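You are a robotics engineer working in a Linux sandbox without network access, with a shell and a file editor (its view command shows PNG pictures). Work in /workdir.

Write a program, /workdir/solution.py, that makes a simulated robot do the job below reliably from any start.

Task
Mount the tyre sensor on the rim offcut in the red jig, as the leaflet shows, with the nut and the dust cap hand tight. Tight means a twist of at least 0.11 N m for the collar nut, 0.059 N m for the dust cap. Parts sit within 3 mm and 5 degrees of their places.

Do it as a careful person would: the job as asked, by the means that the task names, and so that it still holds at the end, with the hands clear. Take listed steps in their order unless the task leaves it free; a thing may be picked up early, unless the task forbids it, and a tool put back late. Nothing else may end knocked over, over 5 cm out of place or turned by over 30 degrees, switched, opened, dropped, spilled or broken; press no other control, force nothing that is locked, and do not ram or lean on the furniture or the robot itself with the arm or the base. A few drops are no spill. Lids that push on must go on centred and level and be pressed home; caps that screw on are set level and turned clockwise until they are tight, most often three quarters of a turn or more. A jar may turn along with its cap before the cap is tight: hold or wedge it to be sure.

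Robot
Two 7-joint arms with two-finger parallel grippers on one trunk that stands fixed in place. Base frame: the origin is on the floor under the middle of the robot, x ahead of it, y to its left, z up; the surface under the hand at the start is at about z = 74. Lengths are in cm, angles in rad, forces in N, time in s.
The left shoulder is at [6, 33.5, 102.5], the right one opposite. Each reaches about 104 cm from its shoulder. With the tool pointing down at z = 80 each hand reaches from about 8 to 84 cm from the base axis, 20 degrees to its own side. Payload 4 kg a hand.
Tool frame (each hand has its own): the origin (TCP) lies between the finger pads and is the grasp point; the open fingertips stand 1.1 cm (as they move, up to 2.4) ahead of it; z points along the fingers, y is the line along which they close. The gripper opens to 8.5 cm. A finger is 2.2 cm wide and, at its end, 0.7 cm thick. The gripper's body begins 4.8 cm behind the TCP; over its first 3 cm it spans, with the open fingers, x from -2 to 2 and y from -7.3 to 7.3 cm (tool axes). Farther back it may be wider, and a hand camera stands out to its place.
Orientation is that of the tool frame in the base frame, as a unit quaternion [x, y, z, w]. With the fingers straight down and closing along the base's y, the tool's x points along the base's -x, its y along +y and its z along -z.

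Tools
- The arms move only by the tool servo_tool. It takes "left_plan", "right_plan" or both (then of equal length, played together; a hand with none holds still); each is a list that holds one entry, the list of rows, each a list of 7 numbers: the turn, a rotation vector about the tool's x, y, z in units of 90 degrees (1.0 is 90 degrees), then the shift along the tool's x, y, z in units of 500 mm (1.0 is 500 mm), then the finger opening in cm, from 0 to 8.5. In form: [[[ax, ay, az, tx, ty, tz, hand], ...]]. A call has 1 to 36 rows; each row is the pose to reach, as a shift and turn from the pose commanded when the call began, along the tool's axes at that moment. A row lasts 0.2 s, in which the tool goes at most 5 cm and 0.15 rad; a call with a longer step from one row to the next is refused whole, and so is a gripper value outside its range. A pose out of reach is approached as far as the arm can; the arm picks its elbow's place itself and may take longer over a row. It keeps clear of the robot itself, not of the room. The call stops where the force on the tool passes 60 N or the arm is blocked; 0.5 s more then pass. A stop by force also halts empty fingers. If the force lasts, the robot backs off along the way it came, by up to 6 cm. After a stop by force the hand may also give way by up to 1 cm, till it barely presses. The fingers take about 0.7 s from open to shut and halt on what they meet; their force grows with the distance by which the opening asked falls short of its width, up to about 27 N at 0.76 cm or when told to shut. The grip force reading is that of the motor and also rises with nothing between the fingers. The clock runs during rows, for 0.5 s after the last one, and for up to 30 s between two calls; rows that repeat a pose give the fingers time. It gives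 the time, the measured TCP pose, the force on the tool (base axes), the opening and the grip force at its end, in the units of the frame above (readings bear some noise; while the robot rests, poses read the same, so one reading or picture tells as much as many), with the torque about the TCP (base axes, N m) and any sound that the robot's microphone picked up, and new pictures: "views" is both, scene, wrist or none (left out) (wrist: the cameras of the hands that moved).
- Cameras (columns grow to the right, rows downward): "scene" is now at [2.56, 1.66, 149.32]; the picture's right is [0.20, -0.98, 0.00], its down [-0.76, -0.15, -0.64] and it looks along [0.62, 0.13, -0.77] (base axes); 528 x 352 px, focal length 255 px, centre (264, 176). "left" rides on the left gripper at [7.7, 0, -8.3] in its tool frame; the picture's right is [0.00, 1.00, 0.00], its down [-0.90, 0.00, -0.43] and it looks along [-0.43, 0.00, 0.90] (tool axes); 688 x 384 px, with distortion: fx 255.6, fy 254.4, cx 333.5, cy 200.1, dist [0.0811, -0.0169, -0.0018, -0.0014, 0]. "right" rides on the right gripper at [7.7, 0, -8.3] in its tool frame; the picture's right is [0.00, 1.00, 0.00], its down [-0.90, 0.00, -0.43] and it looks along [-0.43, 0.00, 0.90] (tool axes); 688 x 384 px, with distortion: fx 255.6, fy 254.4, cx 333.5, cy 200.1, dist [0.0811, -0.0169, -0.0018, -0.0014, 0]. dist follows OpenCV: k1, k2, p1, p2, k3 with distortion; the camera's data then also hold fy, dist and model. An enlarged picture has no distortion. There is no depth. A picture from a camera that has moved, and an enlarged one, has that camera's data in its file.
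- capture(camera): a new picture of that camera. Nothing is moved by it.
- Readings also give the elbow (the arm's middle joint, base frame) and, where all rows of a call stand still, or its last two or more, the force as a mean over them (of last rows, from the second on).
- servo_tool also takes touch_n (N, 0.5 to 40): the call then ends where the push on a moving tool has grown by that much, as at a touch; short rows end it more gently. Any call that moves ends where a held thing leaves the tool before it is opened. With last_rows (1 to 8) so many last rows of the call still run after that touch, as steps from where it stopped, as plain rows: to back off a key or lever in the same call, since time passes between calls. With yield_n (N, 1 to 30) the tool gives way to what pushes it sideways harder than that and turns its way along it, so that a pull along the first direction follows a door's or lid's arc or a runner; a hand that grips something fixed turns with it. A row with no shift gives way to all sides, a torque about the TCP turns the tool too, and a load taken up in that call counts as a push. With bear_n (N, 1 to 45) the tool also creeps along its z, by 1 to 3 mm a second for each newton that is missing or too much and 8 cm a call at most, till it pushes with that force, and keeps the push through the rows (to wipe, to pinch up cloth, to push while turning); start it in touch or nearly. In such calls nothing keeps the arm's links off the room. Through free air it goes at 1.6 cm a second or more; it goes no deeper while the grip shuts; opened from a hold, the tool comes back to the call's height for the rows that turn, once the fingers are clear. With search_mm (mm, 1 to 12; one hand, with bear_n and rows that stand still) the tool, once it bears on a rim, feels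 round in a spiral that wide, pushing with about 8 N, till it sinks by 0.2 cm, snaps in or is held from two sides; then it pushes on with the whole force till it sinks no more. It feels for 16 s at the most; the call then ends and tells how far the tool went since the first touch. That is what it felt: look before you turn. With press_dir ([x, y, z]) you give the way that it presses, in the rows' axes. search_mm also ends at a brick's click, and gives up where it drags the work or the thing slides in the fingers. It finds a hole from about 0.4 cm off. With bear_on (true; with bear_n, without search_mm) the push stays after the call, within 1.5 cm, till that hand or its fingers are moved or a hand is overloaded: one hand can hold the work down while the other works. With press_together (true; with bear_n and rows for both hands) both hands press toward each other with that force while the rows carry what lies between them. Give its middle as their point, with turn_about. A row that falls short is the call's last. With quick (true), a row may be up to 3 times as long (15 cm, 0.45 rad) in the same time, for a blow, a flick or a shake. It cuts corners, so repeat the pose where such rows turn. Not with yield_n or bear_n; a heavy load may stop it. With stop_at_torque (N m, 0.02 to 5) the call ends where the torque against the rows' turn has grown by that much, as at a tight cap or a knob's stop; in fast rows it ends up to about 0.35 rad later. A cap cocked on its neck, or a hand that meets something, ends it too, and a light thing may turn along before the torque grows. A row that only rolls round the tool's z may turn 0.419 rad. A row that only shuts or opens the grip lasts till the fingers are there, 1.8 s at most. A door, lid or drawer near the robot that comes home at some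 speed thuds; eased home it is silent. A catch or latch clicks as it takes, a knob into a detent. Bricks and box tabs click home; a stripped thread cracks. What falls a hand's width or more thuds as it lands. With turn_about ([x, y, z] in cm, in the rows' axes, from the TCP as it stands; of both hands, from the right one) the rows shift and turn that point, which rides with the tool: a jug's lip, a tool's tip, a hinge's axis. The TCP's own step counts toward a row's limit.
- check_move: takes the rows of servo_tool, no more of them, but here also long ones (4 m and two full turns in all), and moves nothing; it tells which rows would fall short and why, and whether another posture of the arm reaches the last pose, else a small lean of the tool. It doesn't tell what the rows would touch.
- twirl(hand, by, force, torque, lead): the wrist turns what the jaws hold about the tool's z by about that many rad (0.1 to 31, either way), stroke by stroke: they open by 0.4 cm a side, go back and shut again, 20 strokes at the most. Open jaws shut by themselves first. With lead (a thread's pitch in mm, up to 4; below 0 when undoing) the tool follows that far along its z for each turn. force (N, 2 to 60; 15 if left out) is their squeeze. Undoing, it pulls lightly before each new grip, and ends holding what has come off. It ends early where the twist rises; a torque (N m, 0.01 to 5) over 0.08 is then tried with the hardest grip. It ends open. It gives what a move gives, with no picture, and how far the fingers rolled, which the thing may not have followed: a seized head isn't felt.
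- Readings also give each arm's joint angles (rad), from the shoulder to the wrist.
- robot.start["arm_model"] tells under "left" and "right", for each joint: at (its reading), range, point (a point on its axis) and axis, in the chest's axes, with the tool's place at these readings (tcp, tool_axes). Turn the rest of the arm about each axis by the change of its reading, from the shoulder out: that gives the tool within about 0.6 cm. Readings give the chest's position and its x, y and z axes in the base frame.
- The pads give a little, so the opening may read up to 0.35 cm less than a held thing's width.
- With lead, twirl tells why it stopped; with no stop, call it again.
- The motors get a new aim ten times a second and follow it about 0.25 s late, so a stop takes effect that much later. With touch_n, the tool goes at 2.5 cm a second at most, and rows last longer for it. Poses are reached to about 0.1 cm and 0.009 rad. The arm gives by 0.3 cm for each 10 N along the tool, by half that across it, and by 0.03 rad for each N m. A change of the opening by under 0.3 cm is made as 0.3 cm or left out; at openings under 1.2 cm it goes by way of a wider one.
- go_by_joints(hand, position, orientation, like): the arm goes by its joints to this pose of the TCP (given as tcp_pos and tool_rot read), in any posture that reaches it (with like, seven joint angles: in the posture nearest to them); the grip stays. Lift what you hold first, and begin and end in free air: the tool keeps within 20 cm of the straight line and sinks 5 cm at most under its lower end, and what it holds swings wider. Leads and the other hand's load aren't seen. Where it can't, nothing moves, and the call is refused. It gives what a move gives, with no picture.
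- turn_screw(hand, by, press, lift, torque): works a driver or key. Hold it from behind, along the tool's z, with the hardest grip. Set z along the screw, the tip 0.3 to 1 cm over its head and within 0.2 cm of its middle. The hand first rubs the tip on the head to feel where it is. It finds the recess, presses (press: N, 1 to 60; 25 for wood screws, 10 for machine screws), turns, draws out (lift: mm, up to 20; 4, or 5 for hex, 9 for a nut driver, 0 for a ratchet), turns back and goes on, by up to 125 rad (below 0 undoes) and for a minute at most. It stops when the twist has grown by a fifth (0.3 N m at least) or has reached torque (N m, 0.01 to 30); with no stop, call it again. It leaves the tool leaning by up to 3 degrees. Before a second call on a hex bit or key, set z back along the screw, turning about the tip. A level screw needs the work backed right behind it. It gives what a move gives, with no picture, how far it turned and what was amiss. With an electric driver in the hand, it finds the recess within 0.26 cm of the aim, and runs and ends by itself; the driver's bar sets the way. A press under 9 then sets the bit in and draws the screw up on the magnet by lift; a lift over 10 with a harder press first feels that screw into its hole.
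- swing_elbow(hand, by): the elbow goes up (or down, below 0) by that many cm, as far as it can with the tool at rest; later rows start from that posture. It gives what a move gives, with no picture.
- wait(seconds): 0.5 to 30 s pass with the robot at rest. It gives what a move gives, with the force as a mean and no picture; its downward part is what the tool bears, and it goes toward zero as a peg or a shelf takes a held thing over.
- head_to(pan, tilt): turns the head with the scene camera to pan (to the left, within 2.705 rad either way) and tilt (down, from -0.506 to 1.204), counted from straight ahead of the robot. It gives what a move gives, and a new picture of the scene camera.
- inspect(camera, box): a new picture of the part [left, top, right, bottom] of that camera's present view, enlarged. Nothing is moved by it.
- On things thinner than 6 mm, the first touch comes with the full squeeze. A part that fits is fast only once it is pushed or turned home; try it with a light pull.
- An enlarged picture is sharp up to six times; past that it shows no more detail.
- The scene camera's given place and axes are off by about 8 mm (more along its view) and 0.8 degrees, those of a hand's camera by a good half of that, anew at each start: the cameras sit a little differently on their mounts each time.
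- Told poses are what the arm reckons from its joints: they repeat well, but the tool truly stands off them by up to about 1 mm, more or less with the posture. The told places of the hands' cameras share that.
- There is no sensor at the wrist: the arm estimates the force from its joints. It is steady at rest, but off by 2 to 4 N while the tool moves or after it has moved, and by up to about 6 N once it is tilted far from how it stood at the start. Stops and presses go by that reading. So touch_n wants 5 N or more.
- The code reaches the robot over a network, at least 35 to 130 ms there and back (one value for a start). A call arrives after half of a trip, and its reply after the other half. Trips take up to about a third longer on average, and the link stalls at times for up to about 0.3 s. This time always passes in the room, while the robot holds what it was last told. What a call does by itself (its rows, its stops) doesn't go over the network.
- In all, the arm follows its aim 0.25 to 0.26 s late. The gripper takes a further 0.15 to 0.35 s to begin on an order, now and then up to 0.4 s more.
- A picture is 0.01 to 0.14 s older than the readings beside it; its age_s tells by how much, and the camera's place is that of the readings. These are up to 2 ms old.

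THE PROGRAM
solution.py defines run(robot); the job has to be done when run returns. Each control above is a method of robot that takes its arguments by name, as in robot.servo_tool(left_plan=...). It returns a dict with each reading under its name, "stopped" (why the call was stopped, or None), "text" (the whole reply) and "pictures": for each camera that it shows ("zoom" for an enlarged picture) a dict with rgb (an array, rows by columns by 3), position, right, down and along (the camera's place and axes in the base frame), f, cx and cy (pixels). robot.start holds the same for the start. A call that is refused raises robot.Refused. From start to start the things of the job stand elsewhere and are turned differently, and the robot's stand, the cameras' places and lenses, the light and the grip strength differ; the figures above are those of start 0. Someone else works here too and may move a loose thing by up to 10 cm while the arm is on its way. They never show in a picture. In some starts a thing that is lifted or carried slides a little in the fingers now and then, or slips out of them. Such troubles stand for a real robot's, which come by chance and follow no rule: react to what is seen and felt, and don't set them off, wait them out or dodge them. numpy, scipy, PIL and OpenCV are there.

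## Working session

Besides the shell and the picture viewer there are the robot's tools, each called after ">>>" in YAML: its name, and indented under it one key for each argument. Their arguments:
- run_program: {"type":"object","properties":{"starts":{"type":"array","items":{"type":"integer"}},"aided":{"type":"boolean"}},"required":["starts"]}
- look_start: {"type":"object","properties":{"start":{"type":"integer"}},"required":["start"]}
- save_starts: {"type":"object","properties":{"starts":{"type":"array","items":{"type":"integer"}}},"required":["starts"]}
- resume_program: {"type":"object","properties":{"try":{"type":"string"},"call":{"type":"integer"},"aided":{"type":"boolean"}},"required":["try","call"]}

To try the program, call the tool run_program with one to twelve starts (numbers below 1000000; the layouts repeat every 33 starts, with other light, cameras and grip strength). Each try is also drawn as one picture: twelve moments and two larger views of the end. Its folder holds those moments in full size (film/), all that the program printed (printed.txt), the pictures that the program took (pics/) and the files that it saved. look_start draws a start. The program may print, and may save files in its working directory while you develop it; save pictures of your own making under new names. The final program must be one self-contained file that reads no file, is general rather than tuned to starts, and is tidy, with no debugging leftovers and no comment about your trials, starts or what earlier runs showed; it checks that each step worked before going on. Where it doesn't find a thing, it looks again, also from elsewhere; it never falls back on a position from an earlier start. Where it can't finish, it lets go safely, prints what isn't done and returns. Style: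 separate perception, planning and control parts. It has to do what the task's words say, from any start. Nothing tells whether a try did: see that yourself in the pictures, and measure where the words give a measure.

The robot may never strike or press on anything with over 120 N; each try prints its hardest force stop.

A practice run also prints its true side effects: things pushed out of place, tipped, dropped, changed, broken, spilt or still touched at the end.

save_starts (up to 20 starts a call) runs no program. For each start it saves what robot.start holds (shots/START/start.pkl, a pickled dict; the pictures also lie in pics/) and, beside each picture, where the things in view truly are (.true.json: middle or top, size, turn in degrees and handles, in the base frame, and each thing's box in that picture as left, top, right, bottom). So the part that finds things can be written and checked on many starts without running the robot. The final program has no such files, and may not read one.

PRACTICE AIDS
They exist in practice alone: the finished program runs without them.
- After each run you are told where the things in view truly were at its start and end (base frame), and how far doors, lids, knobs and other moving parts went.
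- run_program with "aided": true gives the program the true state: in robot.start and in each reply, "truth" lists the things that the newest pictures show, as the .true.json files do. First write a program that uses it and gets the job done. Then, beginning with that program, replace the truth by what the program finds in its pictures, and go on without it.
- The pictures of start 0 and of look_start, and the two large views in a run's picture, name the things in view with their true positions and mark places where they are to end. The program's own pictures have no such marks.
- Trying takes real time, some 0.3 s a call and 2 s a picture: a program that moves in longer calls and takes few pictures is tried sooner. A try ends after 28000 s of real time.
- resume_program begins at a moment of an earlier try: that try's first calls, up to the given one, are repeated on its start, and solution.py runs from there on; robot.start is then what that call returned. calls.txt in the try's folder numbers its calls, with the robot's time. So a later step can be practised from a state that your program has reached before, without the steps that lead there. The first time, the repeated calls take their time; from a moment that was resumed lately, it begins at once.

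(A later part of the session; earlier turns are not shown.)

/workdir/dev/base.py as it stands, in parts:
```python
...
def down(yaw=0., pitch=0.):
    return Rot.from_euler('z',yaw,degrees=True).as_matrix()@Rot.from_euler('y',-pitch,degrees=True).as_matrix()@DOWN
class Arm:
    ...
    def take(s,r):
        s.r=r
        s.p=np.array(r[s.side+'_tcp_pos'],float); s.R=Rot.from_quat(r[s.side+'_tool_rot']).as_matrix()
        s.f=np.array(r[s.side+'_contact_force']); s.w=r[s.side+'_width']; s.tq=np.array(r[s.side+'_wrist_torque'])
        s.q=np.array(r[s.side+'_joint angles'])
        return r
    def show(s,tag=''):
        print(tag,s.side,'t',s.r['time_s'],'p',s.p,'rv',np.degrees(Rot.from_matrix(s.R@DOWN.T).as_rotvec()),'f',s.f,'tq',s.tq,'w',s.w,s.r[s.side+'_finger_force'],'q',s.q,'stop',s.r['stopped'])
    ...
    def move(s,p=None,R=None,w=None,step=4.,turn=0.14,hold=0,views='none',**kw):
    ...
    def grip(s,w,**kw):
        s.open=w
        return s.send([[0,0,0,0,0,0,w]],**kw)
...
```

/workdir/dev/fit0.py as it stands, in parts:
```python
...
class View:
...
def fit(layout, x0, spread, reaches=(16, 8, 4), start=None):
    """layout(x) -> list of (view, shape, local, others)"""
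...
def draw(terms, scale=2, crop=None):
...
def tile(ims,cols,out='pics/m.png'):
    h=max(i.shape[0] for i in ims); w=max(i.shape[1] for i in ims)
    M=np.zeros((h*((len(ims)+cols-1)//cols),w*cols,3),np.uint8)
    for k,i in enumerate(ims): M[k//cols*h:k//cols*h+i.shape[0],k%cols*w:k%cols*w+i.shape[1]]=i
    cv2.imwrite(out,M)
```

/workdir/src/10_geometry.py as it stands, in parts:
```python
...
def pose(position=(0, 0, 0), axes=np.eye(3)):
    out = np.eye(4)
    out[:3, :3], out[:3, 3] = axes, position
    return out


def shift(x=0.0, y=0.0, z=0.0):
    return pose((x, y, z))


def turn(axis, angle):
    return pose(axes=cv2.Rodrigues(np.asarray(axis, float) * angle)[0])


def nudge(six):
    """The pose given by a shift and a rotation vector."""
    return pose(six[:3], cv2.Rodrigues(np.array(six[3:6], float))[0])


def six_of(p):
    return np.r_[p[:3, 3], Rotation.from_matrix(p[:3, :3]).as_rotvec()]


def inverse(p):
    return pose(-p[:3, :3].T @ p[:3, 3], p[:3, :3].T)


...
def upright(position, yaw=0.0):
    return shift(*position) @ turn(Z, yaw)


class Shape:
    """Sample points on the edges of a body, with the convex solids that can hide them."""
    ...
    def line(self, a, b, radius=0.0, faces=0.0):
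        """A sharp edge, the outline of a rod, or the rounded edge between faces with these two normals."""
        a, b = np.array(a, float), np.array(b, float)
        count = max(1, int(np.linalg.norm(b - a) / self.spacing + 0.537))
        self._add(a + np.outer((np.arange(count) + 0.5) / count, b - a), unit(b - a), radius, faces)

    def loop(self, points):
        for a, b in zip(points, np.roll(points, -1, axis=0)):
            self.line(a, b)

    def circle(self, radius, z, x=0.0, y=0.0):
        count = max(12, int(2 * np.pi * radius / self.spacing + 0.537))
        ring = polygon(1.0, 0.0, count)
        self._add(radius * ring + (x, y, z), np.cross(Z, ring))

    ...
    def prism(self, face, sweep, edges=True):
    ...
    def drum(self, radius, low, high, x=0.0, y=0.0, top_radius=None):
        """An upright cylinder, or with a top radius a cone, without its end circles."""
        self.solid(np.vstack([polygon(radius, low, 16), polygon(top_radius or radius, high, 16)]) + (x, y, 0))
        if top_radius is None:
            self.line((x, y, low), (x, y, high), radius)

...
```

View /workdir/pics/m.png

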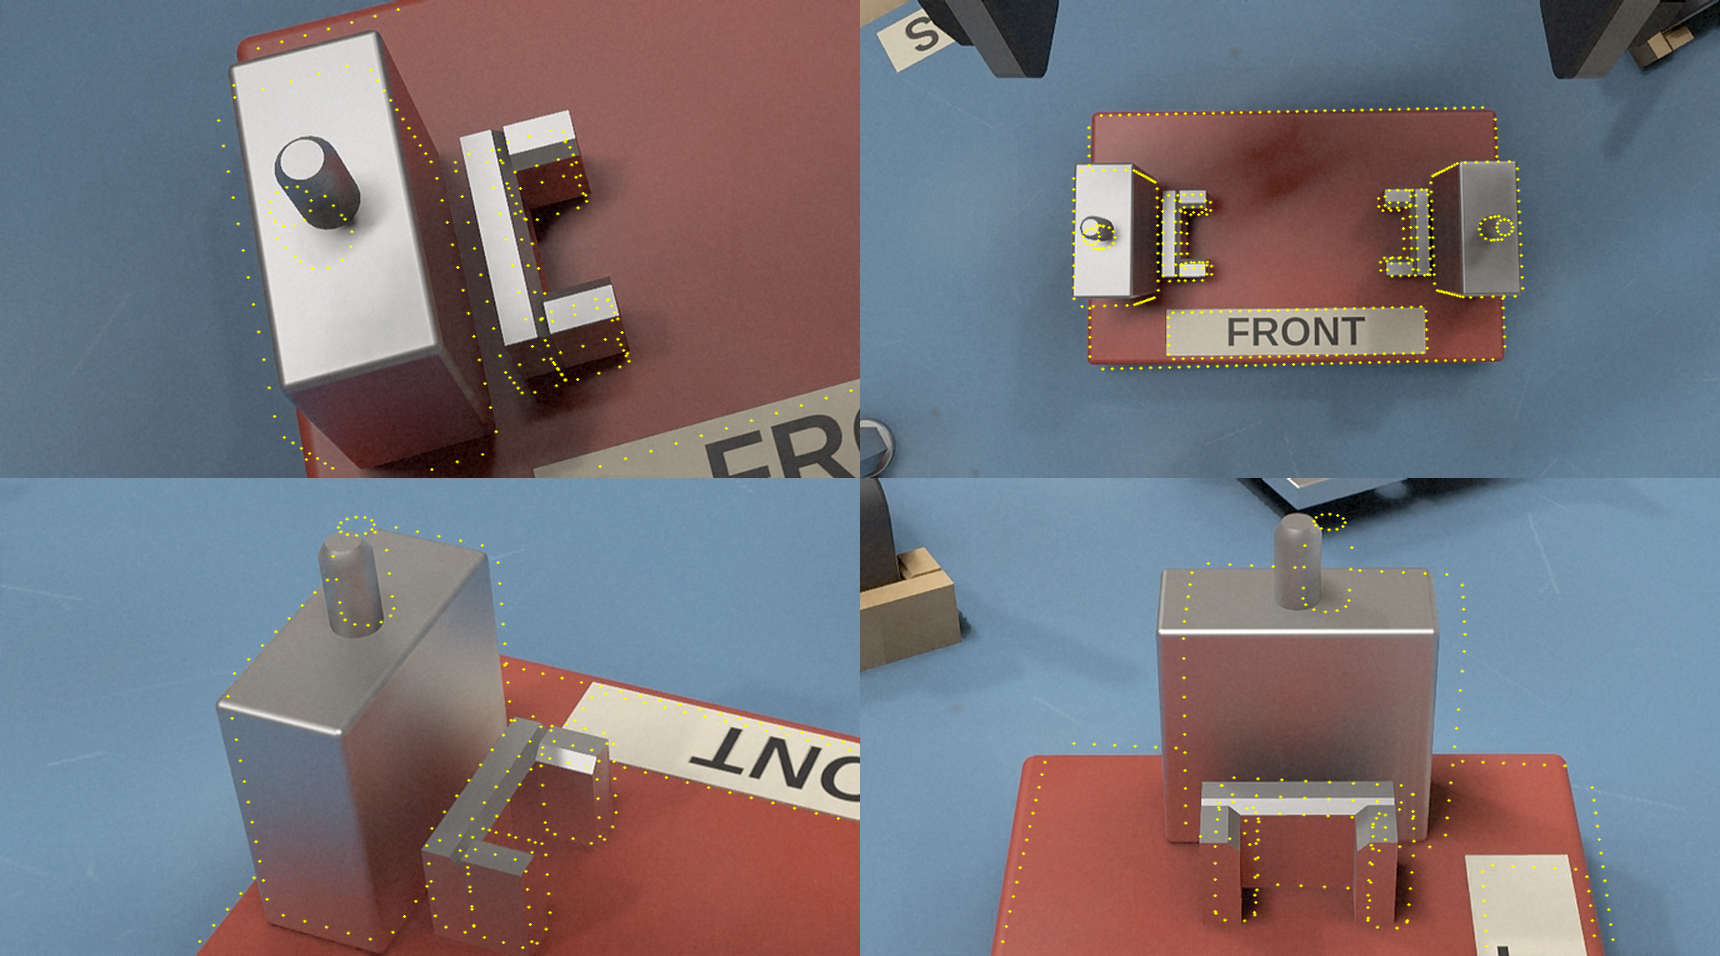

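```bash
cd /workdir; cat > dev/meas.py <<'EOF'
exec(open('/workdir/dev/fit0.py').read())
import functools
def measure(views,build,D,fixed,p0,yaw0,mount,reaches=(16,12,8,6,4,4),mount_free=False,sd0=.1,pv=(.02,.001),ps=(.2,.2,.03,.03)):
    keys=list(D); n=len(keys)
    @functools.lru_cache(64)
    def sh(t): return build(type('d',(),dict(zip(keys,t))))
    def lay(x):
        S=sh(tuple(x[10:10+n])); J=upright(x[6:9],x[9]); M=nudge(x[:6]); e=x[10+n:].reshape(-1,6)
        return [(v,S,inverse(v.told@M)@J@nudge(e[g]),[]) for g,v in enumerate(views)]
    x0=np.r_[mount,p0,yaw0,[D[k] for k in keys],np.zeros(6*len(views))]
    sp=np.r_[np.array([.4]*3+[.008]*3)*mount_free,ps,[0 if k in fixed else sd0 for k in keys],np.tile([pv[0]]*3+[pv[1]]*3,len(views))]
    x,hit,sd=fit(lay,x0,sp,reaches)
    print(x[:10],hit); print({k:round(float(a),3) for k,a in zip(keys,x[10:])})
    return x,lay(x)
def sensor(g):
    s=Shape(0.15)
    arc=np.linspace(0,np.pi/2,5)
    prof=[(g.x,0)]+[(g.x-g.c+g.c*np.cos(a),g.h-g.c+g.c*np.sin(a)) for a in arc]
    prof=prof+[(-x,z) for x,z in prof[::-1]]
    s.prism([(x,-g.y,z) for x,z in prof],(0,2*g.y,0),edges=False)
    for k in (-1,1):
        pts=[(x,k*g.y,z) for x,z in prof[1:-1]]
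        for a,b in zip(pts[:-1],pts[1:]): s.line(a,b)
        s.line((-2.5,k*g.y,0),(2.5,k*g.y,0))
        for j in (-1,1): s.line((j*g.x,k*g.y,1.3),(j*g.x,k*g.y,g.h-g.c))
    s.drum(g.fr,g.h,g.fz); s.circle(g.fr,g.fz); s.circle(g.fr,g.h)
    s.drum(g.r1,g.fz,g.z1); s.circle(g.r1,g.fz); s.circle(g.r2,g.z1b)
    s.drum(g.r2,g.z1b,g.z2); s.circle(g.r2,g.z2); s.circle(g.r3,g.z3); s.drum(g.r2,g.z2,g.z3,top_radius=g.r3)
    return s
def rim(g):
    s=Shape(0.3)
    s.prism([(-g.x,y,z) for y,z in ((g.y0,0),(g.y0,g.t),(g.y1,g.t),(g.y1b,0))],(2*g.x,0,0),edges=False)
    s.prism([(-g.x,y,z) for y,z in ((g.y1,g.t),(g.y2,g.z2),(g.y3,g.z3),(g.y1b,0))],(2*g.x,0,0),edges=False)
    s.prism([(-g.x,y,z) for y,z in ((g.y2,g.z2),(g.y2,g.z4),(g.y5,g.h),(g.y3,g.z5),(g.y3,g.z3))],(2*g.x,0,0),edges=False)
    prof=((g.y0,0),(g.y0,g.t),(g.y1,g.t),(g.y2,g.z2),(g.y2,g.z4),(g.y5,g.h),(g.y3,g.z5),(g.y3,g.z3),(g.y1b,0))
    for k in (-1,1): s.loop([(k*g.x,y,z) for y,z in prof]); s.circle(g.hr,g.t,k*g.hx)
    for y,z in prof: s.line((-g.x,y,z),(g.x,y,z))
    s.circle(g.cr,g.t)
    return s
def cap(g):
    s=Shape(0.08)
    s.drum(g.r,0,g.z1); s.drum(g.r,g.z1,g.h,top_radius=g.r2); s.circle(g.r,0); s.circle(g.r,g.z1); s.circle(g.r2,g.h)
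    return s
def grommet(g):
    s=Shape(0.1)
    s.drum(g.r,0,g.z1); s.drum(g.r2,g.z1,g.h); s.circle(g.r,0); s.circle(g.r,g.z1); s.circle(g.r2,g.z1); s.circle(g.r2,g.h); s.circle(g.r3,g.h)
    return s
if __name__=='__main__':
    V=pickle.load(open('runs/004_start6/views.pkl','rb')); m=np.load('dev/x6b.npy')[:6]
    vs=lambda t:[View(v['pic']) for v in V if v['tag']==t]
    x,l1=measure(vs('upright tyre sensor'),sensor,dict(x=3.35,y=.7,h=3.0,c=.6,fr=.75,fz=3.15,r1=.48,z1=5.8,z1b=5.9,r2=.39,z2=7.05,r3=.3,z3=7.2),(),(59.9,29.05,75.2),-np.pi/2,m,(24,16,12,8,6,4,4))
    x,l2=measure(vs('wheel rim offcut'),rim,dict(x=6.2,y0=-2.4,t=.4,y1=2.3,y1b=2.5,y2=2.8,z2=.8,y3=3.2,z3=.6,z4=1.95,y5=3.0,h=2.1,z5=1.95,hr=.37,hx=5.1,cr=.7),(),(70.4,31.05,76.0),-np.pi/2,m)
    x,l3=measure(vs('dust cap'),cap,dict(r=.65,z1=1.4,h=1.55,r2=.5),(),(47.9,-7.3,75.2),0,m,(32,16,8,6,4))
    x,l4=measure(vs('sealing grommet'),grommet,dict(r=.92,z1=.3,h=.75,r2=.62,r3=.48),(),(68,-7,75.9),0,np.zeros(6),(60,40,32,16,8,6,4),True,sd0=.03)
    tile([draw([t],1.3,(600,480)) for t in (l1[1],l1[4],l3[1],l2[4],l2[1],l4[1])],3)
EOF
time python3 dev/meas.py
```

```text
[ 0.158  0.046 -0.032  0.008  0.    -0.005 59.856 29.041 75.142 -1.568] [0.82  0.932 0.954 0.934 0.956]
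{'x': 3.312, 'y': 0.691, 'h': 2.883, 'c': 0.688, 'fr': 0.752, 'fz': 3.128, 'r1': 0.458, 'z1': 5.8, 'z1b': 5.93, 'r2': 0.376, 'z2': 7.035, 'r3': 0.376, 'z3': 7.038}
[ 0.158  0.046 -0.032  0.008  0.    -0.005 70.384 31.055 76.136 -1.568] [0.972 0.971 0.889 1.    0.958]
{'x': 6.188, 'y0': -2.364, 't': 0.131, 'y1': 2.35, 'y1b': 2.488, 'y2': 3.067, 'z2': 1.416, 'y3': 3.069, 'z3': 1.412, 'z4': 1.427, 'y5': 3.061, 'h': 1.438, 'z5': 1.424, 'hr': 0.393, 'hx': 5.105, 'cr': 0.727}
[ 0.158  0.046 -0.032  0.008  0.    -0.005 47.876 -7.276 75.125 -0.   ] [0.957 0.897 0.885 0.898]
{'r': 0.646, 'z1': 1.361, 'h': 1.361, 'r2': 0.647}Traceback (most recent call last):
  File "/workdir/dev/meas.py", line 54, in <module>
    x,l4=measure(vs('sealing grommet'),grommet,dict(r=.92,z1=.3,h=.75,r2=.62,r3=.48),(),(68,-7,75.9),0,np.zeros(6),(60,40,32,16,8,6,4),True,sd0=.03)
         ~~~~~~~^^^^^^^^^^^^^^^^^^^^^^^^^^^^^^^^^^^^^^^^^^^^^^^^^^^^^^^^^^^^^^^^^^^^^^^^^^^^^^^^^^^^^^^^^^^^^^^^^^^^^^^^^^^^^^^^^^^^^^^^^^^^^^^^^^^^
  File "/workdir/dev/meas.py", line 12, in measure
    x,hit,sd=fit(lay,x0,sp,reaches)
             ~~~^^^^^^^^^^^^^^^^^^^
  File "<string>", line 62, in fit
ValueError: not enough values to unpack (expected 2, got 0)

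real	0m1.633s
user	0m2.773s
sys	0m0.148s
```

View /workdir/pics/m.png

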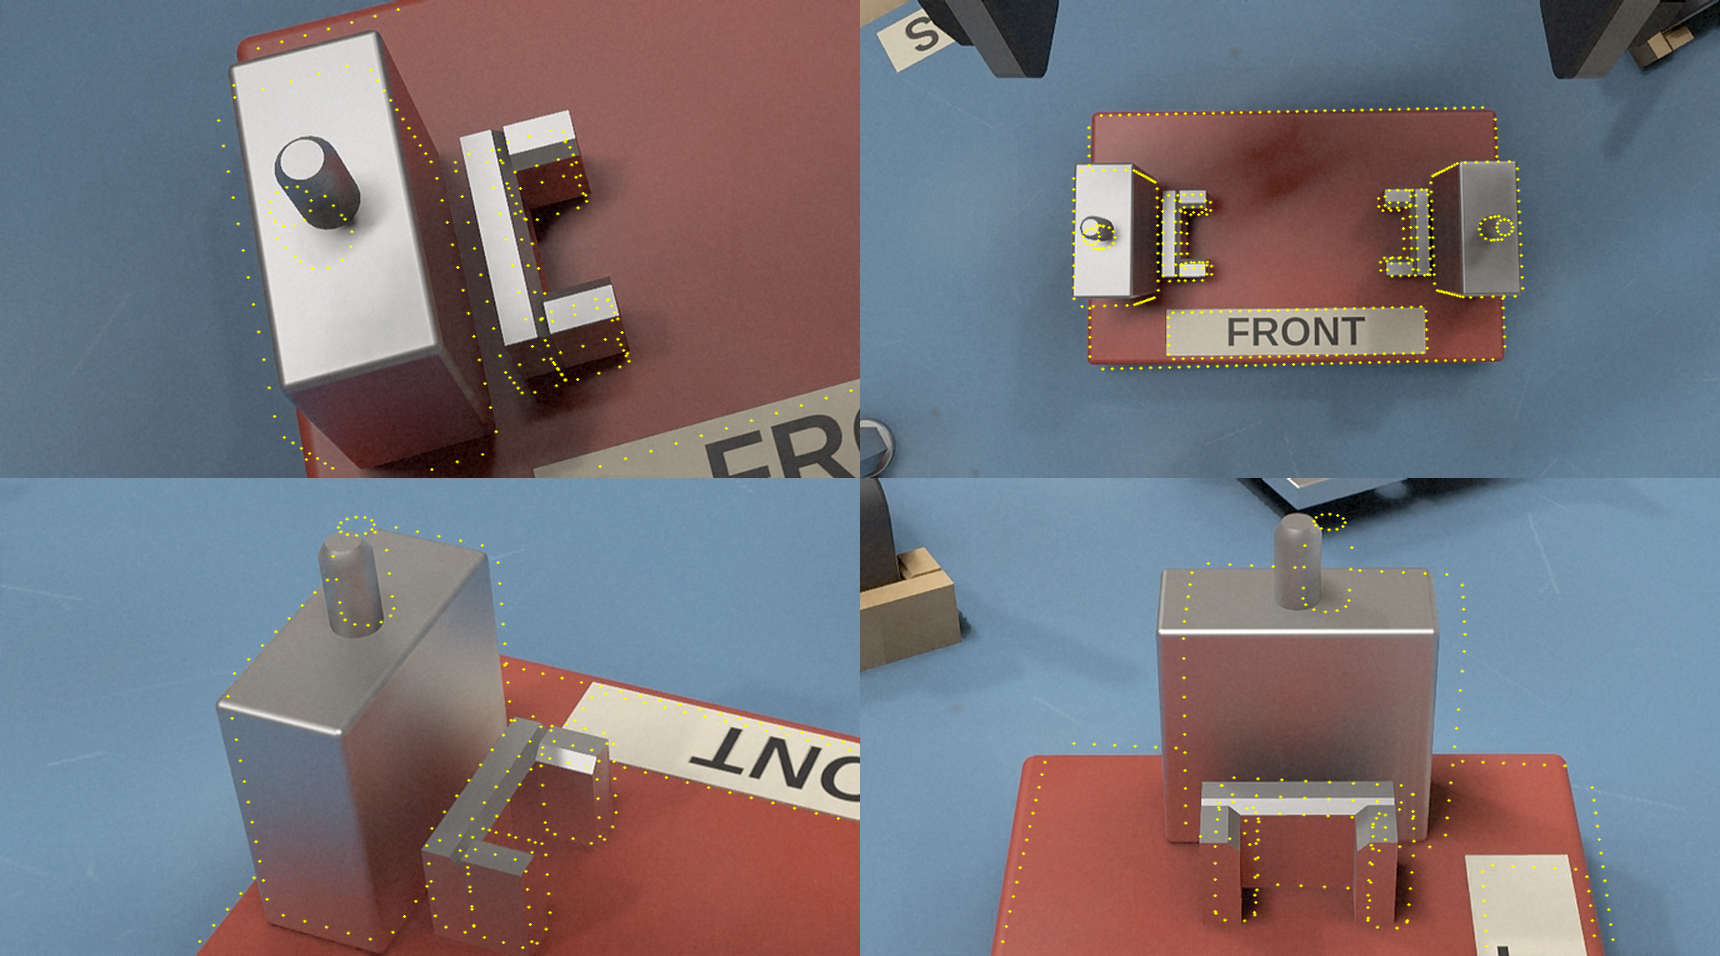

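```bash
cd /workdir; python3 - <<'EOF'
s=open('dev/meas.py').read()
s=s.replace("    x,hit,sd=fit(lay,x0,sp,reaches)\n","    sp0=sp.copy(); sp0[10:10+n]=0\n    x,hit,sd=fit(lay,x0,sp0,reaches); print(hit)\n    x,hit,sd=fit(lay,x0,sp,fine,start=x)\n").replace("mount_free=False,","mount_free=False,fine=(5,5,4,4,3,3),")
s=s.replace("(60,40,32,16,8,6,4),True,sd0=.03)","(32,24,16,8,6,4),False,sd0=.03,pv=(.3,.001))")
open('dev/meas.py','w').write(s)
EOF
python3 dev/meas.py
```

```text
[0.752 0.696 0.779 0.939 0.918]
[ 0.158  0.046 -0.032  0.008  0.    -0.005 59.855 29.042 75.145 -1.568] [0.796 0.934 0.95  0.959 0.955]
{'x': 3.309, 'y': 0.692, 'h': 2.877, 'c': 0.688, 'fr': 0.753, 'fz': 3.125, 'r1': 0.458, 'z1': 5.8, 'z1b': 5.926, 'r2': 0.376, 'z2': 7.03, 'r3': 0.296, 'z3': 7.123}
[0.76  0.778 0.748 0.833 0.754]
[ 0.158  0.046 -0.032  0.008  0.    -0.005 70.353 31.036 75.882 -1.568] [0.966 0.971 0.931 0.918 0.852]
{'x': 6.154, 'y0': -2.351, 't': 0.509, 'y1': 2.343, 'y1b': 2.514, 'y2': 2.782, 'z2': 0.693, 'y3': 3.188, 'z3': 0.6, 'z4': 2.115, 'y5': 3.031, 'h': 2.09, 'z5': 1.877, 'hr': 0.39, 'hx': 5.079, 'cr': 0.721}
[0.838 0.933 0.813 0.931]
[ 0.158  0.046 -0.032  0.008  0.    -0.005 47.876 -7.276 75.128 -0.   ] [0.895 0.932 0.85  0.922]
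{'r': 0.646, 'z1': 1.357, 'h': 1.511, 'r2': 0.496}Traceback (most recent call last):
  File "/workdir/dev/meas.py", line 56, in <module>
    x,l4=measure(vs('sealing grommet'),grommet,dict(r=.92,z1=.3,h=.75,r2=.62,r3=.48),(),(68,-7,75.9),0,np.zeros(6),(32,24,16,8,6,4),False,sd0=.03,pv=(.3,.001))
         ~~~~~~~^^^^^^^^^^^^^^^^^^^^^^^^^^^^^^^^^^^^^^^^^^^^^^^^^^^^^^^^^^^^^^^^^^^^^^^^^^^^^^^^^^^^^^^^^^^^^^^^^^^^^^^^^^^^^^^^^^^^^^^^^^^^^^^^^^^^^^^^^^^^^^^
  File "/workdir/dev/meas.py", line 13, in measure
    x,hit,sd=fit(lay,x0,sp0,reaches); print(hit)
             ~~~^^^^^^^^^^^^^^^^^^^^
  File "<string>", line 62, in fit
ValueError: not enough values to unpack (expected 2, got 0)
```

View /workdir/pics/m.png

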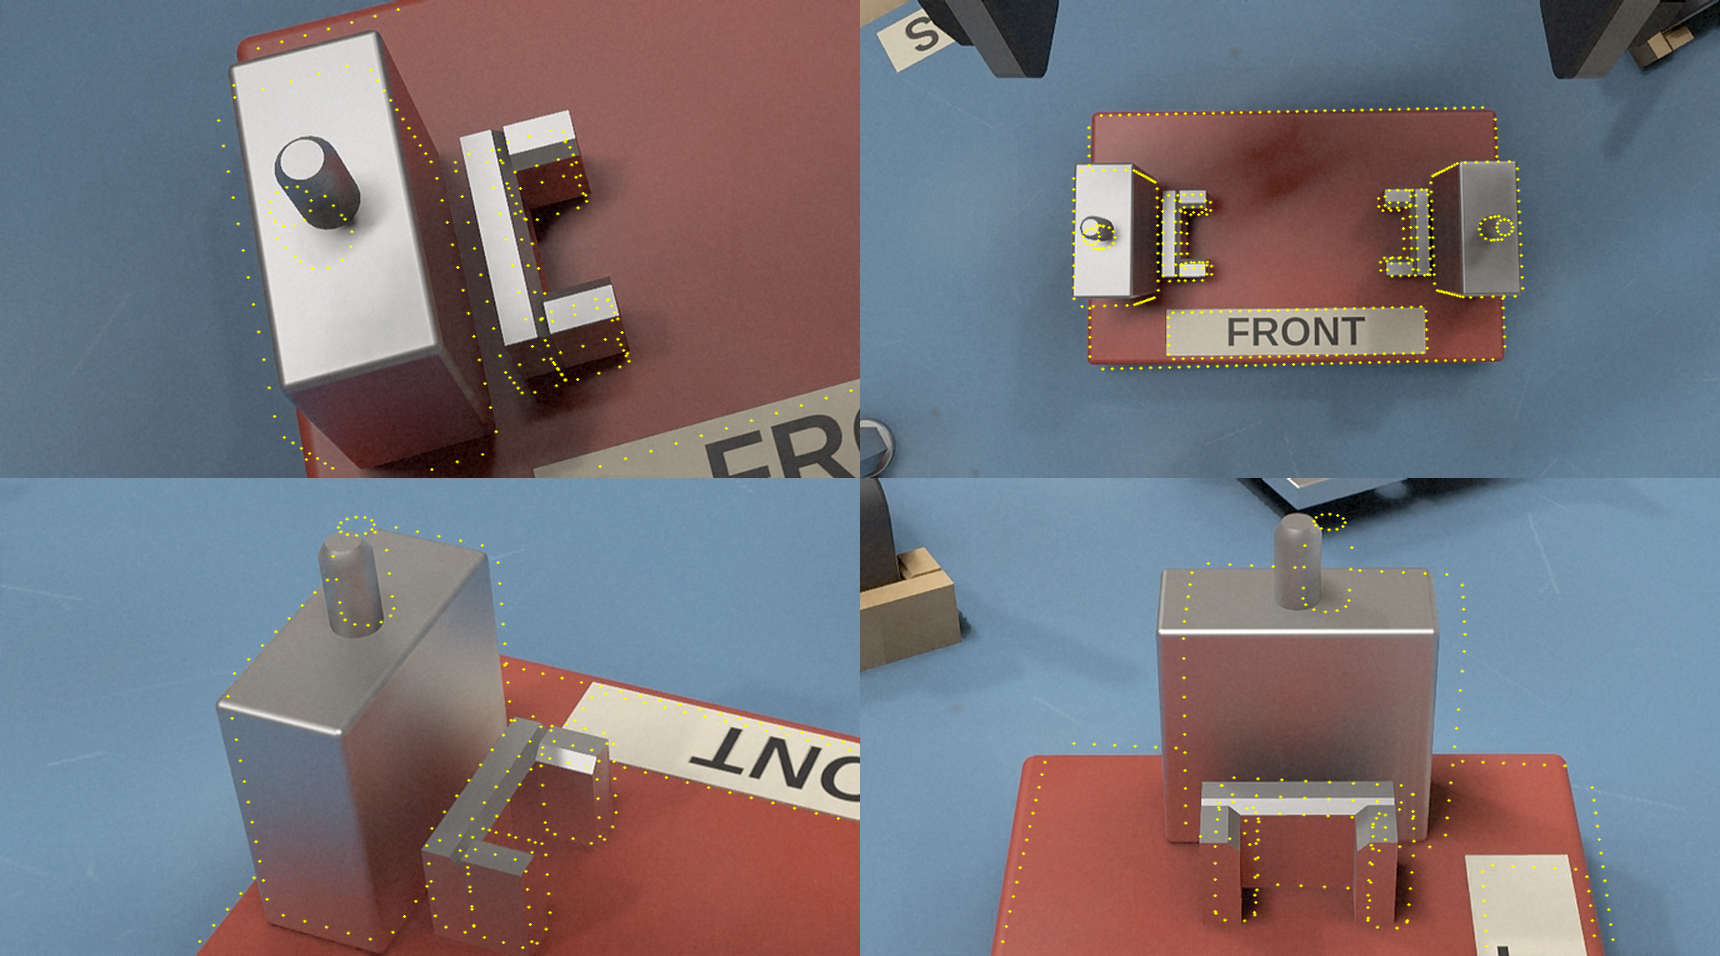

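```bash
cd /workdir; rm pics/m.png; sed -i "s/vs('sealing grommet')/vs('grommet')/; s/(70.4,31.05,76.0),-np.pi\/2,m)/(70.4,31.05,75.97),-np.pi\/2,m,ps=(.2,.2,.005,.03))/" dev/meas.py; python3 dev/meas.py | tail -9
```

```text
[0.734 0.765 0.736 0.78  0.729]
[ 0.158  0.046 -0.032  0.008  0.    -0.005 70.346 31.037 75.965 -1.568] [0.979 0.985 0.952 0.922 0.845]
{'x': 6.156, 'y0': -2.36, 't': 0.425, 'y1': 2.347, 'y1b': 2.487, 'y2': 2.769, 'z2': 0.658, 'y3': 3.18, 'z3': 0.603, 'z4': 2.077, 'y5': 3.02, 'h': 2.05, 'z5': 1.822, 'hr': 0.386, 'hx': 5.078, 'cr': 0.717}
[0.838 0.933 0.813 0.931]
[ 0.158  0.046 -0.032  0.008  0.    -0.005 47.876 -7.276 75.128 -0.   ] [0.895 0.932 0.85  0.922]
{'r': 0.646, 'z1': 1.357, 'h': 1.511, 'r2': 0.496}
[0.296 0.372 0.332 0.358]
[ 0.     0.     0.     0.     0.     0.    68.047 -6.831 75.893  0.   ] [0.313 0.418 0.407 0.412]
{'r': 0.858, 'z1': 0.276, 'h': 0.74, 'r2': 0.571, 'r3': 0.413}
```

View /workdir/pics/m.png

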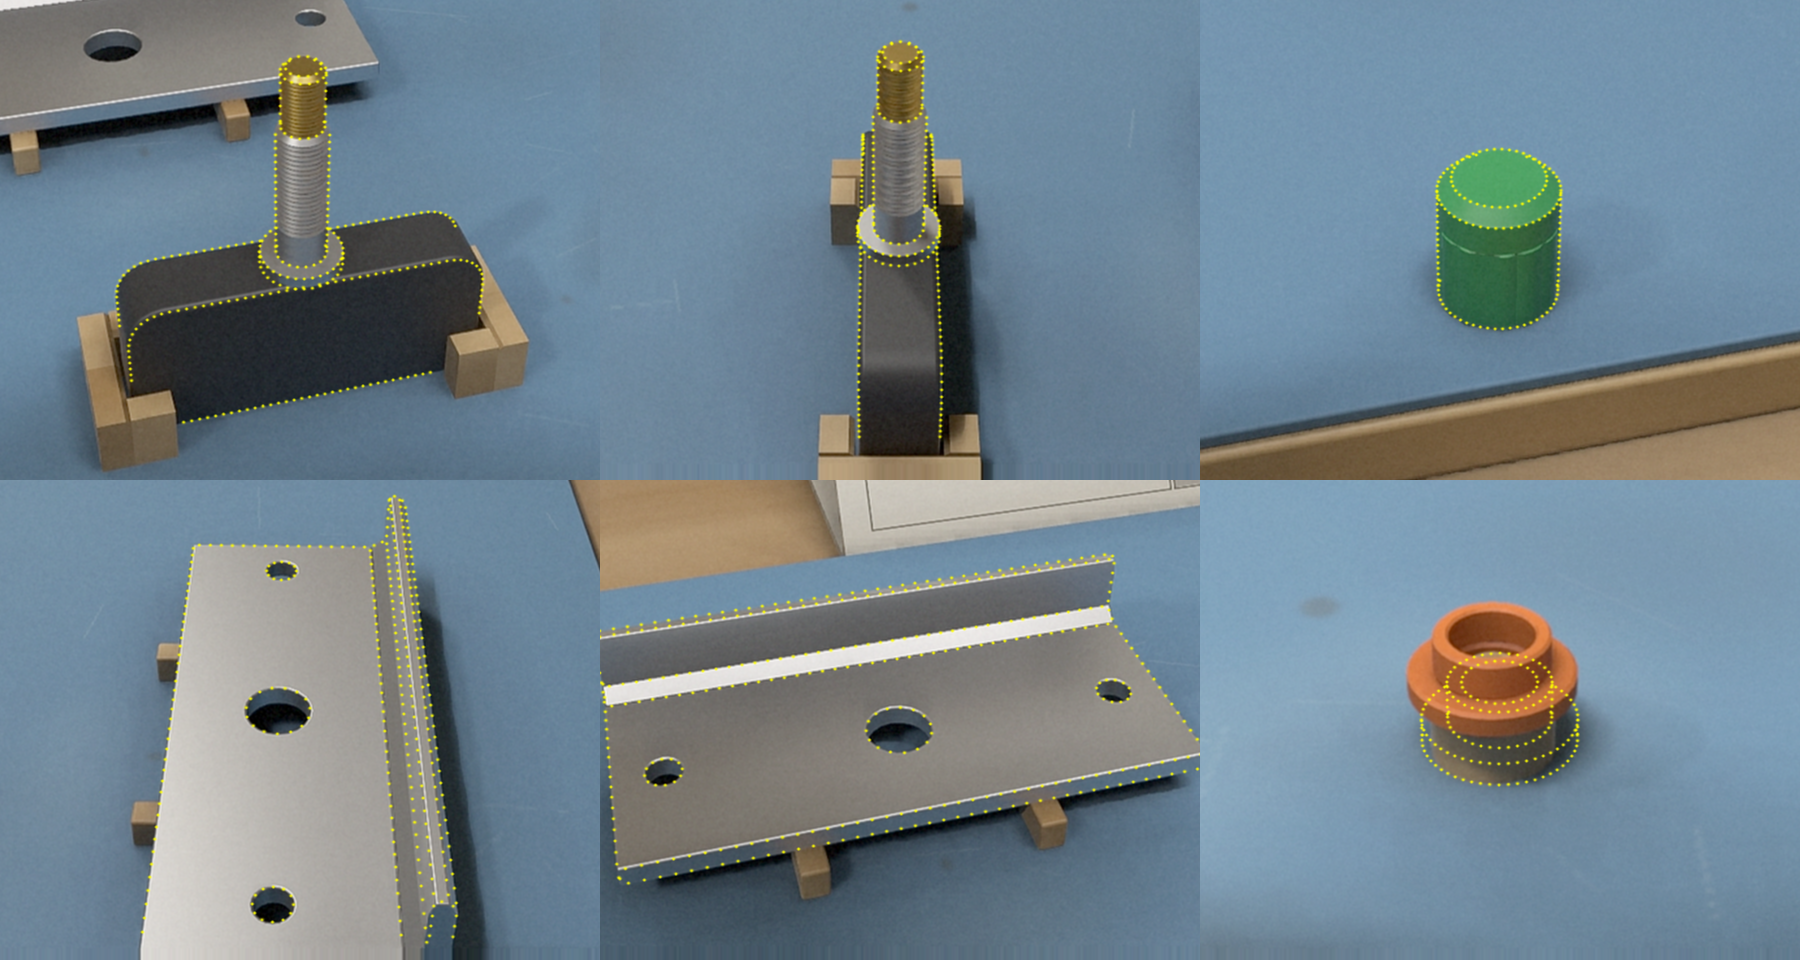

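```bash
cd /workdir; rm pics/m.png; cat > dev/fing.py <<'EOF'
exec(open('/workdir/dev/meas.py').read().split("if __name__")[0])
V=pickle.load(open('runs/004_start6/views.pkl','rb')); m=np.load('dev/x6b.npy')[:6]
# nominal mount from the told poses
Ms=[inverse(pose(v['p'],v['R']))@View(v['pic']).told for v in V if v['side']=='left']
print(np.mean([six_of(M) for M in Ms],0),np.std([six_of(M) for M in Ms],0)); MN=nudge(np.mean([six_of(M) for M in Ms],0)); print(MN)
Ms=[inverse(pose(v['p'],v['R']))@View(v['pic']).told for v in V if v['side']=='right']
print(np.mean([six_of(M) for M in Ms],0))
F=[v for v in V if v['tag']=='fingers']; views=[View(v['pic']) for v in F]
def pad(g):
    s=Shape(0.12)
    prof=[(-g.x,-g.l),(-g.x,-g.c),(-g.x2,0),(g.x2,0),(g.x,-g.c),(g.x,-g.l)]
    s.prism([(x,0,z) for x,z in prof],(0,g.t,0))
    return s
D=dict(x=1.1,x2=0.75,c=1.4,l=3.75,t=0.75,z0=1.1,L=5.75,a=3.7,dy=0.); keys=list(D); n=len(keys)
def lay(x):
    g=type('d',(),dict(zip(keys,x[6:]))); S=pad(g); out=[]
    for v,f in zip(views,F):
        w=f['w']; z=g.z0+np.sqrt(g.L**2-(g.a-(8.5-w)/2)**2)-np.sqrt(g.L**2-g.a**2)
        for k in (0,np.pi): out.append((v,S,inverse(MN@nudge(x[:6]))@turn(Z,k)@shift(0,w/2+g.dy,z),[]))
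    return out
x0=np.r_[m,[D[k] for k in keys]]
L=lay(x0)
def dr(T):
    v=T[0][0]; old=v.rgb; v.rgb=(255*(old/255.)**0.7).astype(np.uint8); im=draw(T,1.2); v.rgb=old; return im
tile([dr(L[2*i:2*i+2]) for i in (0,1,2,4)],2)
EOF
python3 dev/fing.py
```

```text
[ 7.688  0.029 -8.295 -0.349 -0.349  1.542] [0.028 0.028 0.022 0.001 0.001 0.001]
[[ 0.001 -0.903 -0.431  7.688]
 [ 1.     0.     0.     0.029]
 [-0.    -0.431  0.903 -8.295]
 [ 0.     0.     0.     1.   ]]
[ 7.628 -0.087 -8.378 -0.35  -0.349  1.542]
```

View /workdir/pics/m.png

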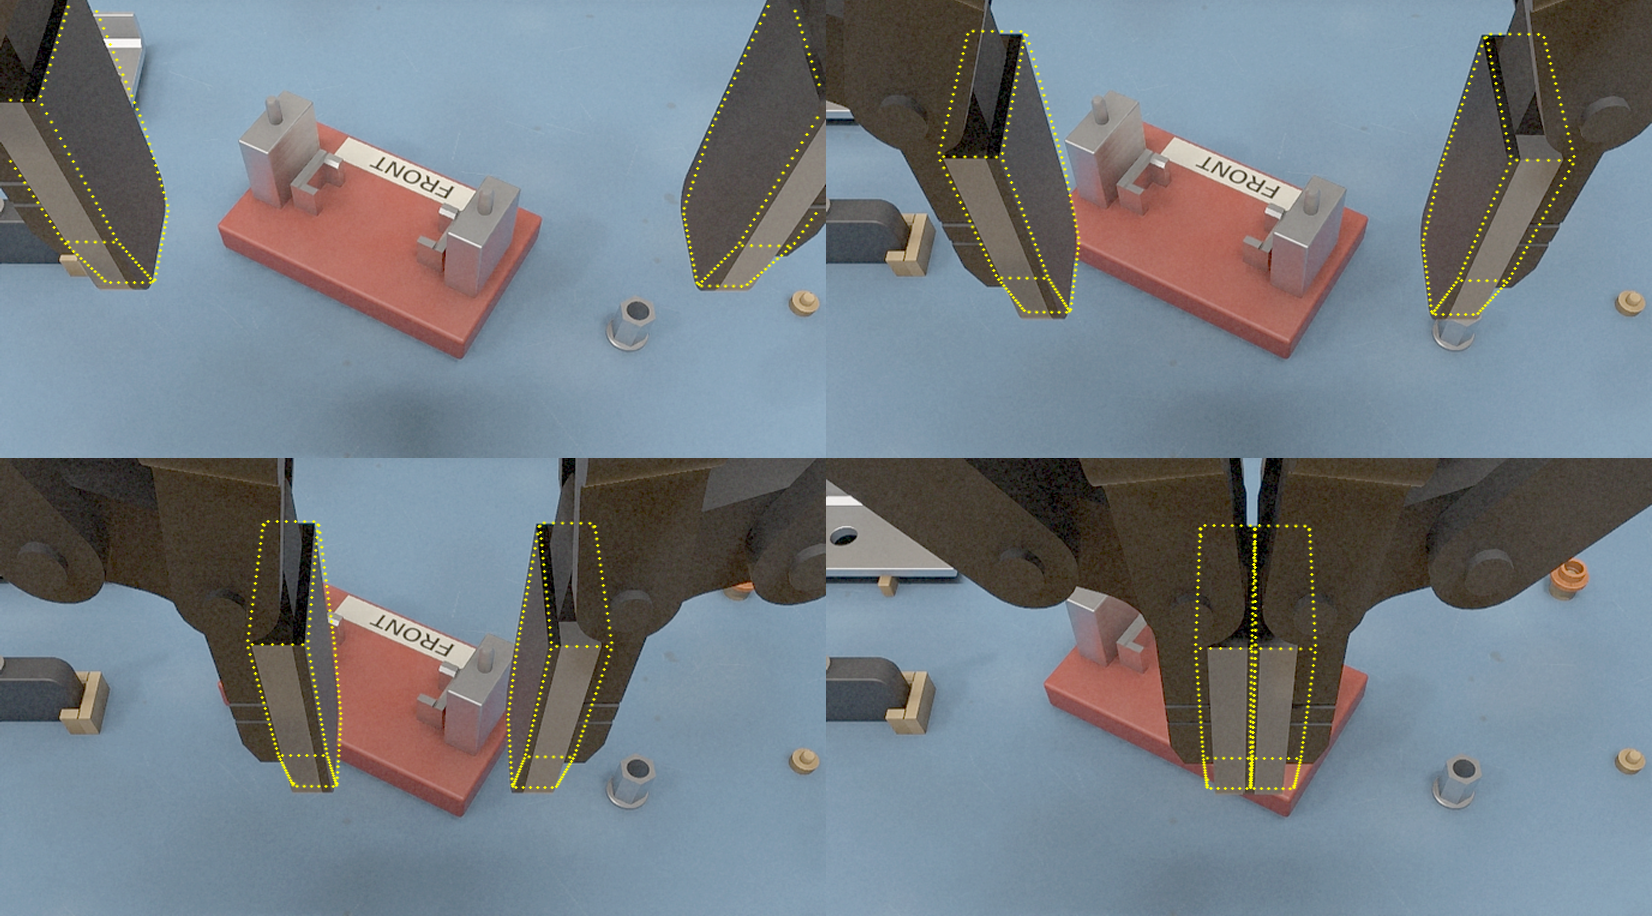

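```bash
cd /workdir; python3 - <<'EOF'
exec(open('/workdir/dev/fit0.py').read())
for side in ('left','right'):
    Ms=[]
    for s in range(12):
        st=pickle.load(open(f'shots/{s}/start.pkl','rb'))
        T=pose(st[side+'_tcp_pos'],Rotation.from_quat(st[side+'_tool_rot']).as_matrix()); p=st['pictures'][side]
        Ms.append(six_of(inverse(T)@View(p).told))
    np.set_printoptions(precision=4)
    print(np.mean(Ms,0),np.std(Ms,0)); print(nudge(np.mean(Ms,0)))
print([(pickle.load(open(f'shots/{s}/start.pkl','rb'))['pictures']['left']['f'],pickle.load(open(f'shots/{s}/start.pkl','rb'))['pictures']['scene']['f']) for s in range(12)])
EOF
cat > dev/e3.py <<'EOF'
def tip(w): return 1.1+np.sqrt(5.75**2-(3.7-(8.5-w)/2)**2)-4.4
def fine(L,p,R,n=4,tag=''):
    for k in range(n):
        e=np.array(p)-L.p; a=np.degrees(Rot.from_matrix(R@L.R.T).as_rotvec())
        print('   fine',tag,k,e,a)
        if np.abs(e).max()<0.02 and np.abs(a).max()<0.2: break
        L.move(p,R,hold=1)
def run(robot):
    L=Arm(robot,'left'); Rr=Arm(robot,'right')
    Rr.move([35,-35,105])
    L.move([60,20,90],down(0)); L.show()
    for k in range(3): L.take(robot.wait(seconds=0.5)); L.show('wait')
    for d in ([.03,0,0],[.03,0,0],[.03,0,0],[-.03,0,0],[-.03,0,0],[-.03,0,0],[0,.05,0],[0,.05,0],[0,-.05,0],[0,-.05,0],[0,0,-.05],[0,0,-.05],[0,0,.05],[0,0,.05],[0,0,-1],[0,0,-1],[0,0,1]):
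        p=L.p.copy(); L.move(L.p+d); print(d,L.p-p,L.r['time_s'])
    # sensor
    S=np.array([59.855,29.042,75.145]); R=down(90.15)
    L.move(S+[0,0,12],R,w=3.5); fine(L,S+[0,0,12],R)
    g=1.3+tip(1.4)
    L.move(S+[0,0,g],R,step=2,touch_n=10); L.show('down'); fine(L,S+[0,0,g],R)
    r=L.grip(0,views='wrist'); L.show('grip'); print(r['text'][-300:])
    z=robot.inspect(camera='left',box=[180,170,490,343]); print(z.keys(),z['text'])
    L.move(S+[0,0,g+9],R,step=2); L.show('up')
    robot.inspect(camera='left',box=[180,170,490,343])
    J=np.array([60.38,11.692,75.21]); R=down(np.degrees(1.061))
    L.move(J+[0,0,g+9],R); L.move(J+[0,0,g+3.4],R,step=2); fine(L,J+[0,0,g+3.4],R); L.show('over')
    robot.inspect(camera='left',box=[180,170,490,343])
    for k in range(3):
        L.move(J+[0,0,g+2.7-0.7*k],R,step=.3,touch_n=8); L.show('in')
    L.take(robot.wait(seconds=0.5)); L.show('wait')
    r=L.grip(3.5); L.show('open')
    L.move(J+[0,0,g+10],R,step=2); L.show('up')
    robot.inspect(camera='left',box=[180,140,490,313])
    print(L.r.get('truth'))
EOF
cat dev/base.py dev/e3.py > solution.py
```

```text
[ 7.685  -0.0023 -8.295  -0.3489 -0.3492  1.5425] [0.031  0.0279 0.0215 0.0009 0.0007 0.0011]
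[[-0.0001 -0.9026 -0.4306  7.685 ]
 [ 1.      0.     -0.0002 -0.0023]
 [ 0.0002 -0.4306  0.9026 -8.295 ]
 [ 0.      0.      0.      1.    ]]
[ 7.6711  0.0014 -8.3522 -0.3489 -0.349   1.5426] [0.0654 0.0573 0.0857 0.0012 0.001  0.001 ]
[[-0.0001 -0.9026 -0.4304  7.6711]
 [ 1.     -0.0001 -0.      0.0014]
 [-0.     -0.4304  0.9026 -8.3522]
 [ 0.      0.      0.      1.    ]]
[(255.6, 255.2), (255.6, 226.5), (255.6, 227.7), (255.6, 232.8), (255.6, 269.9), (255.6, 204.5), (255.6, 238.6), (255.6, 227.9), (255.6, 262.4), (255.6, 196.8), (255.6, 214.1), (255.6, 254.3)]
```

>>> run_program:
  starts: [6]

```text
start 6: the program ran to its end; ended at 59 s after 50 calls; force stops 0; side effects: none; picture: runs/005_start6/film.png
truly, at the start (base frame, cm): valve jig middle [60.5, 11.6, 78.3], turned 61.0 degrees; upright tyre sensor middle [60.0, 29.0, 78.7], turned -90.0 degrees; sealing grommet middle [68.0, -7.0, 76.3], turned -90.0 degrees; wheel rim offcut middle [70.9, 31.0, 76.9], turned -90.0 degrees; collar nut middle [59.5, -4.1, 76.0], turned 151.0 degrees; dust cap middle [48.0, -7.4, 75.9], turned 63.0 degrees; blue parts board middle [63.0, 9.0, 75.1], turned -90.0 degrees
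truly, at the end (base frame, cm): valve jig middle [60.5, 11.6, 78.3], turned 61.0 degrees; upright tyre sensor middle [60.5, 11.6, 80.5], turned -119.0 degrees; wheel rim offcut middle [70.9, 31.0, 76.9], turned -90.0 degrees; collar nut middle [59.5, -4.1, 76.0], turned 151.0 degrees; dust cap middle [48.0, -7.4, 75.9], turned 63.0 degrees; blue parts board middle [63.0, 9.0, 75.1], turned -90.0 degrees; valve mount leaflet middle [89.8, 9.0, 87.3], turned -90.0 degrees

   fine  0 [0.025 0.002 0.063] [0.162 0.    0.15 ]
   fine  1 [-0.025  0.002 -0.097] [-0.324 -0.     0.15 ]
   fine  2 [ 0.025 -0.008  0.063] [ 0.243  0.081 -0.336]
   fine  3 [ 0.025 -0.018  0.063] [0.243 0.081 0.15 ]
grip left t 40.6 p [59.86 29.04 78.94] rv [ 0.255 -0.255 90.   ] f [-0.2  0.5 -0.4] tq [-0.13  0.11 -0.01] w 1.47 37.6 q [ 0.047  0.824 -0.045  1.489  0.052  0.831  1.456] stop None
ight_joint angles: [-1.567, 0.14, -1.614, 1.848, 0.145, 1.302, 3.056]
right_elbow: [4.79, -38.2, 144.21]
left joints allow a turn about the tool's z of: [2.269, -5.411]
chest position: [-0.02, -0.0, 102.47]
chest axes: [[1.0, 0.0, 0.0], [0.0, 1.0, 0.0], [0.0, 0.0, 1.0]]
head pan, tilt: [0.187, 0.89]
dict_keys(['stopped', 'text', '2.24 times; it has an f, cx and cy of its own', 'pictures']) 2.24 times; it has an f, cx and cy of its own
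up left t 42.4 p [59.88 29.02 87.97] rv [ 0.382  0.127 90.162] f [-0.4 -0.9 -1.4] tq [ 0.1  -0.02 -0.11] w 1.47 37.5 q [ 0.052  0.698 -0.037  1.4    0.031  1.049  1.473] stop None
   fine  0 [ 0.04  -0.048  0.028] [-0.198 -0.116 -0.134]
   fine  1 [ 0.05  -0.048  0.018] [-0.198 -0.116 -0.134]
   fine  2 [-0.08   0.012 -0.052] [0.355 0.075 0.377]
   fine  3 [0.03  0.052 0.038] [-0.099 -0.058 -0.134]
over left t 49.6 p [60.36 11.74 82.4 ] rv [ 0.12   0.    60.925] f [-0.6 -0.6 -0.1] tq [ 0.05 -0.01 -0.04] w 1.47 37.5 q [ 0.295  0.866 -0.15   1.271  0.136  1.019  1.614] stop None
in left t 51.1 p [60.42 11.7  81.6 ] rv [ 0.12   0.    60.925] f [ 0.  -0.8  0.5] tq [ 0.01  0.07 -0.06] w 1.47 38.3 q [ 0.295  0.878 -0.15   1.274  0.138  1.004  1.613] stop None
in left t 52.3 p [60.37 11.71 80.98] rv [-0.24  -0.12  60.513] f [-0.8 -1.6 -0.8] tq [0.14 0.08 0.01] w 1.47 37.6 q [ 0.293  0.881 -0.152  1.288  0.141  0.979  1.616] stop None
in left t 53.6 p [60.42 11.65 80.72] rv [ 0.    -0.24  60.513] f [-1.8 -0.9  6.5] tq [0.29 0.2  0.06] w 1.47 37.6 q [ 0.297  0.887 -0.15   1.286  0.145  0.977  1.613] stop None
wait left t 54.7 p [60.45 11.64 80.72] rv [-0.12  -0.24  60.513] f [-1.3 -1.1  6.1] tq [0.31 0.21 0.06] w 1.47 38.1 q [ 0.295  0.887 -0.15   1.286  0.145  0.976  1.614] stop None
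open left t 56.8 p [60.44 11.65 80.73] rv [ 0.    -0.12  60.513] f [ 0.  -1.4 -0.1] tq [0.18 0.13 0.03] w 3.51 0.1 q [ 0.293  0.887 -0.152  1.285  0.143  0.977  1.614] stop None
up left t 58.4 p [60.32 11.66 88.58] rv [-0.12  -0.12  61.024] f [-0.2 -0.8 -0.1] tq [-0.04  0.14 -0.02] w 3.51 0.1 q [ 0.286  0.791 -0.171  1.208  0.133  1.152  1.616] stop None
None
```

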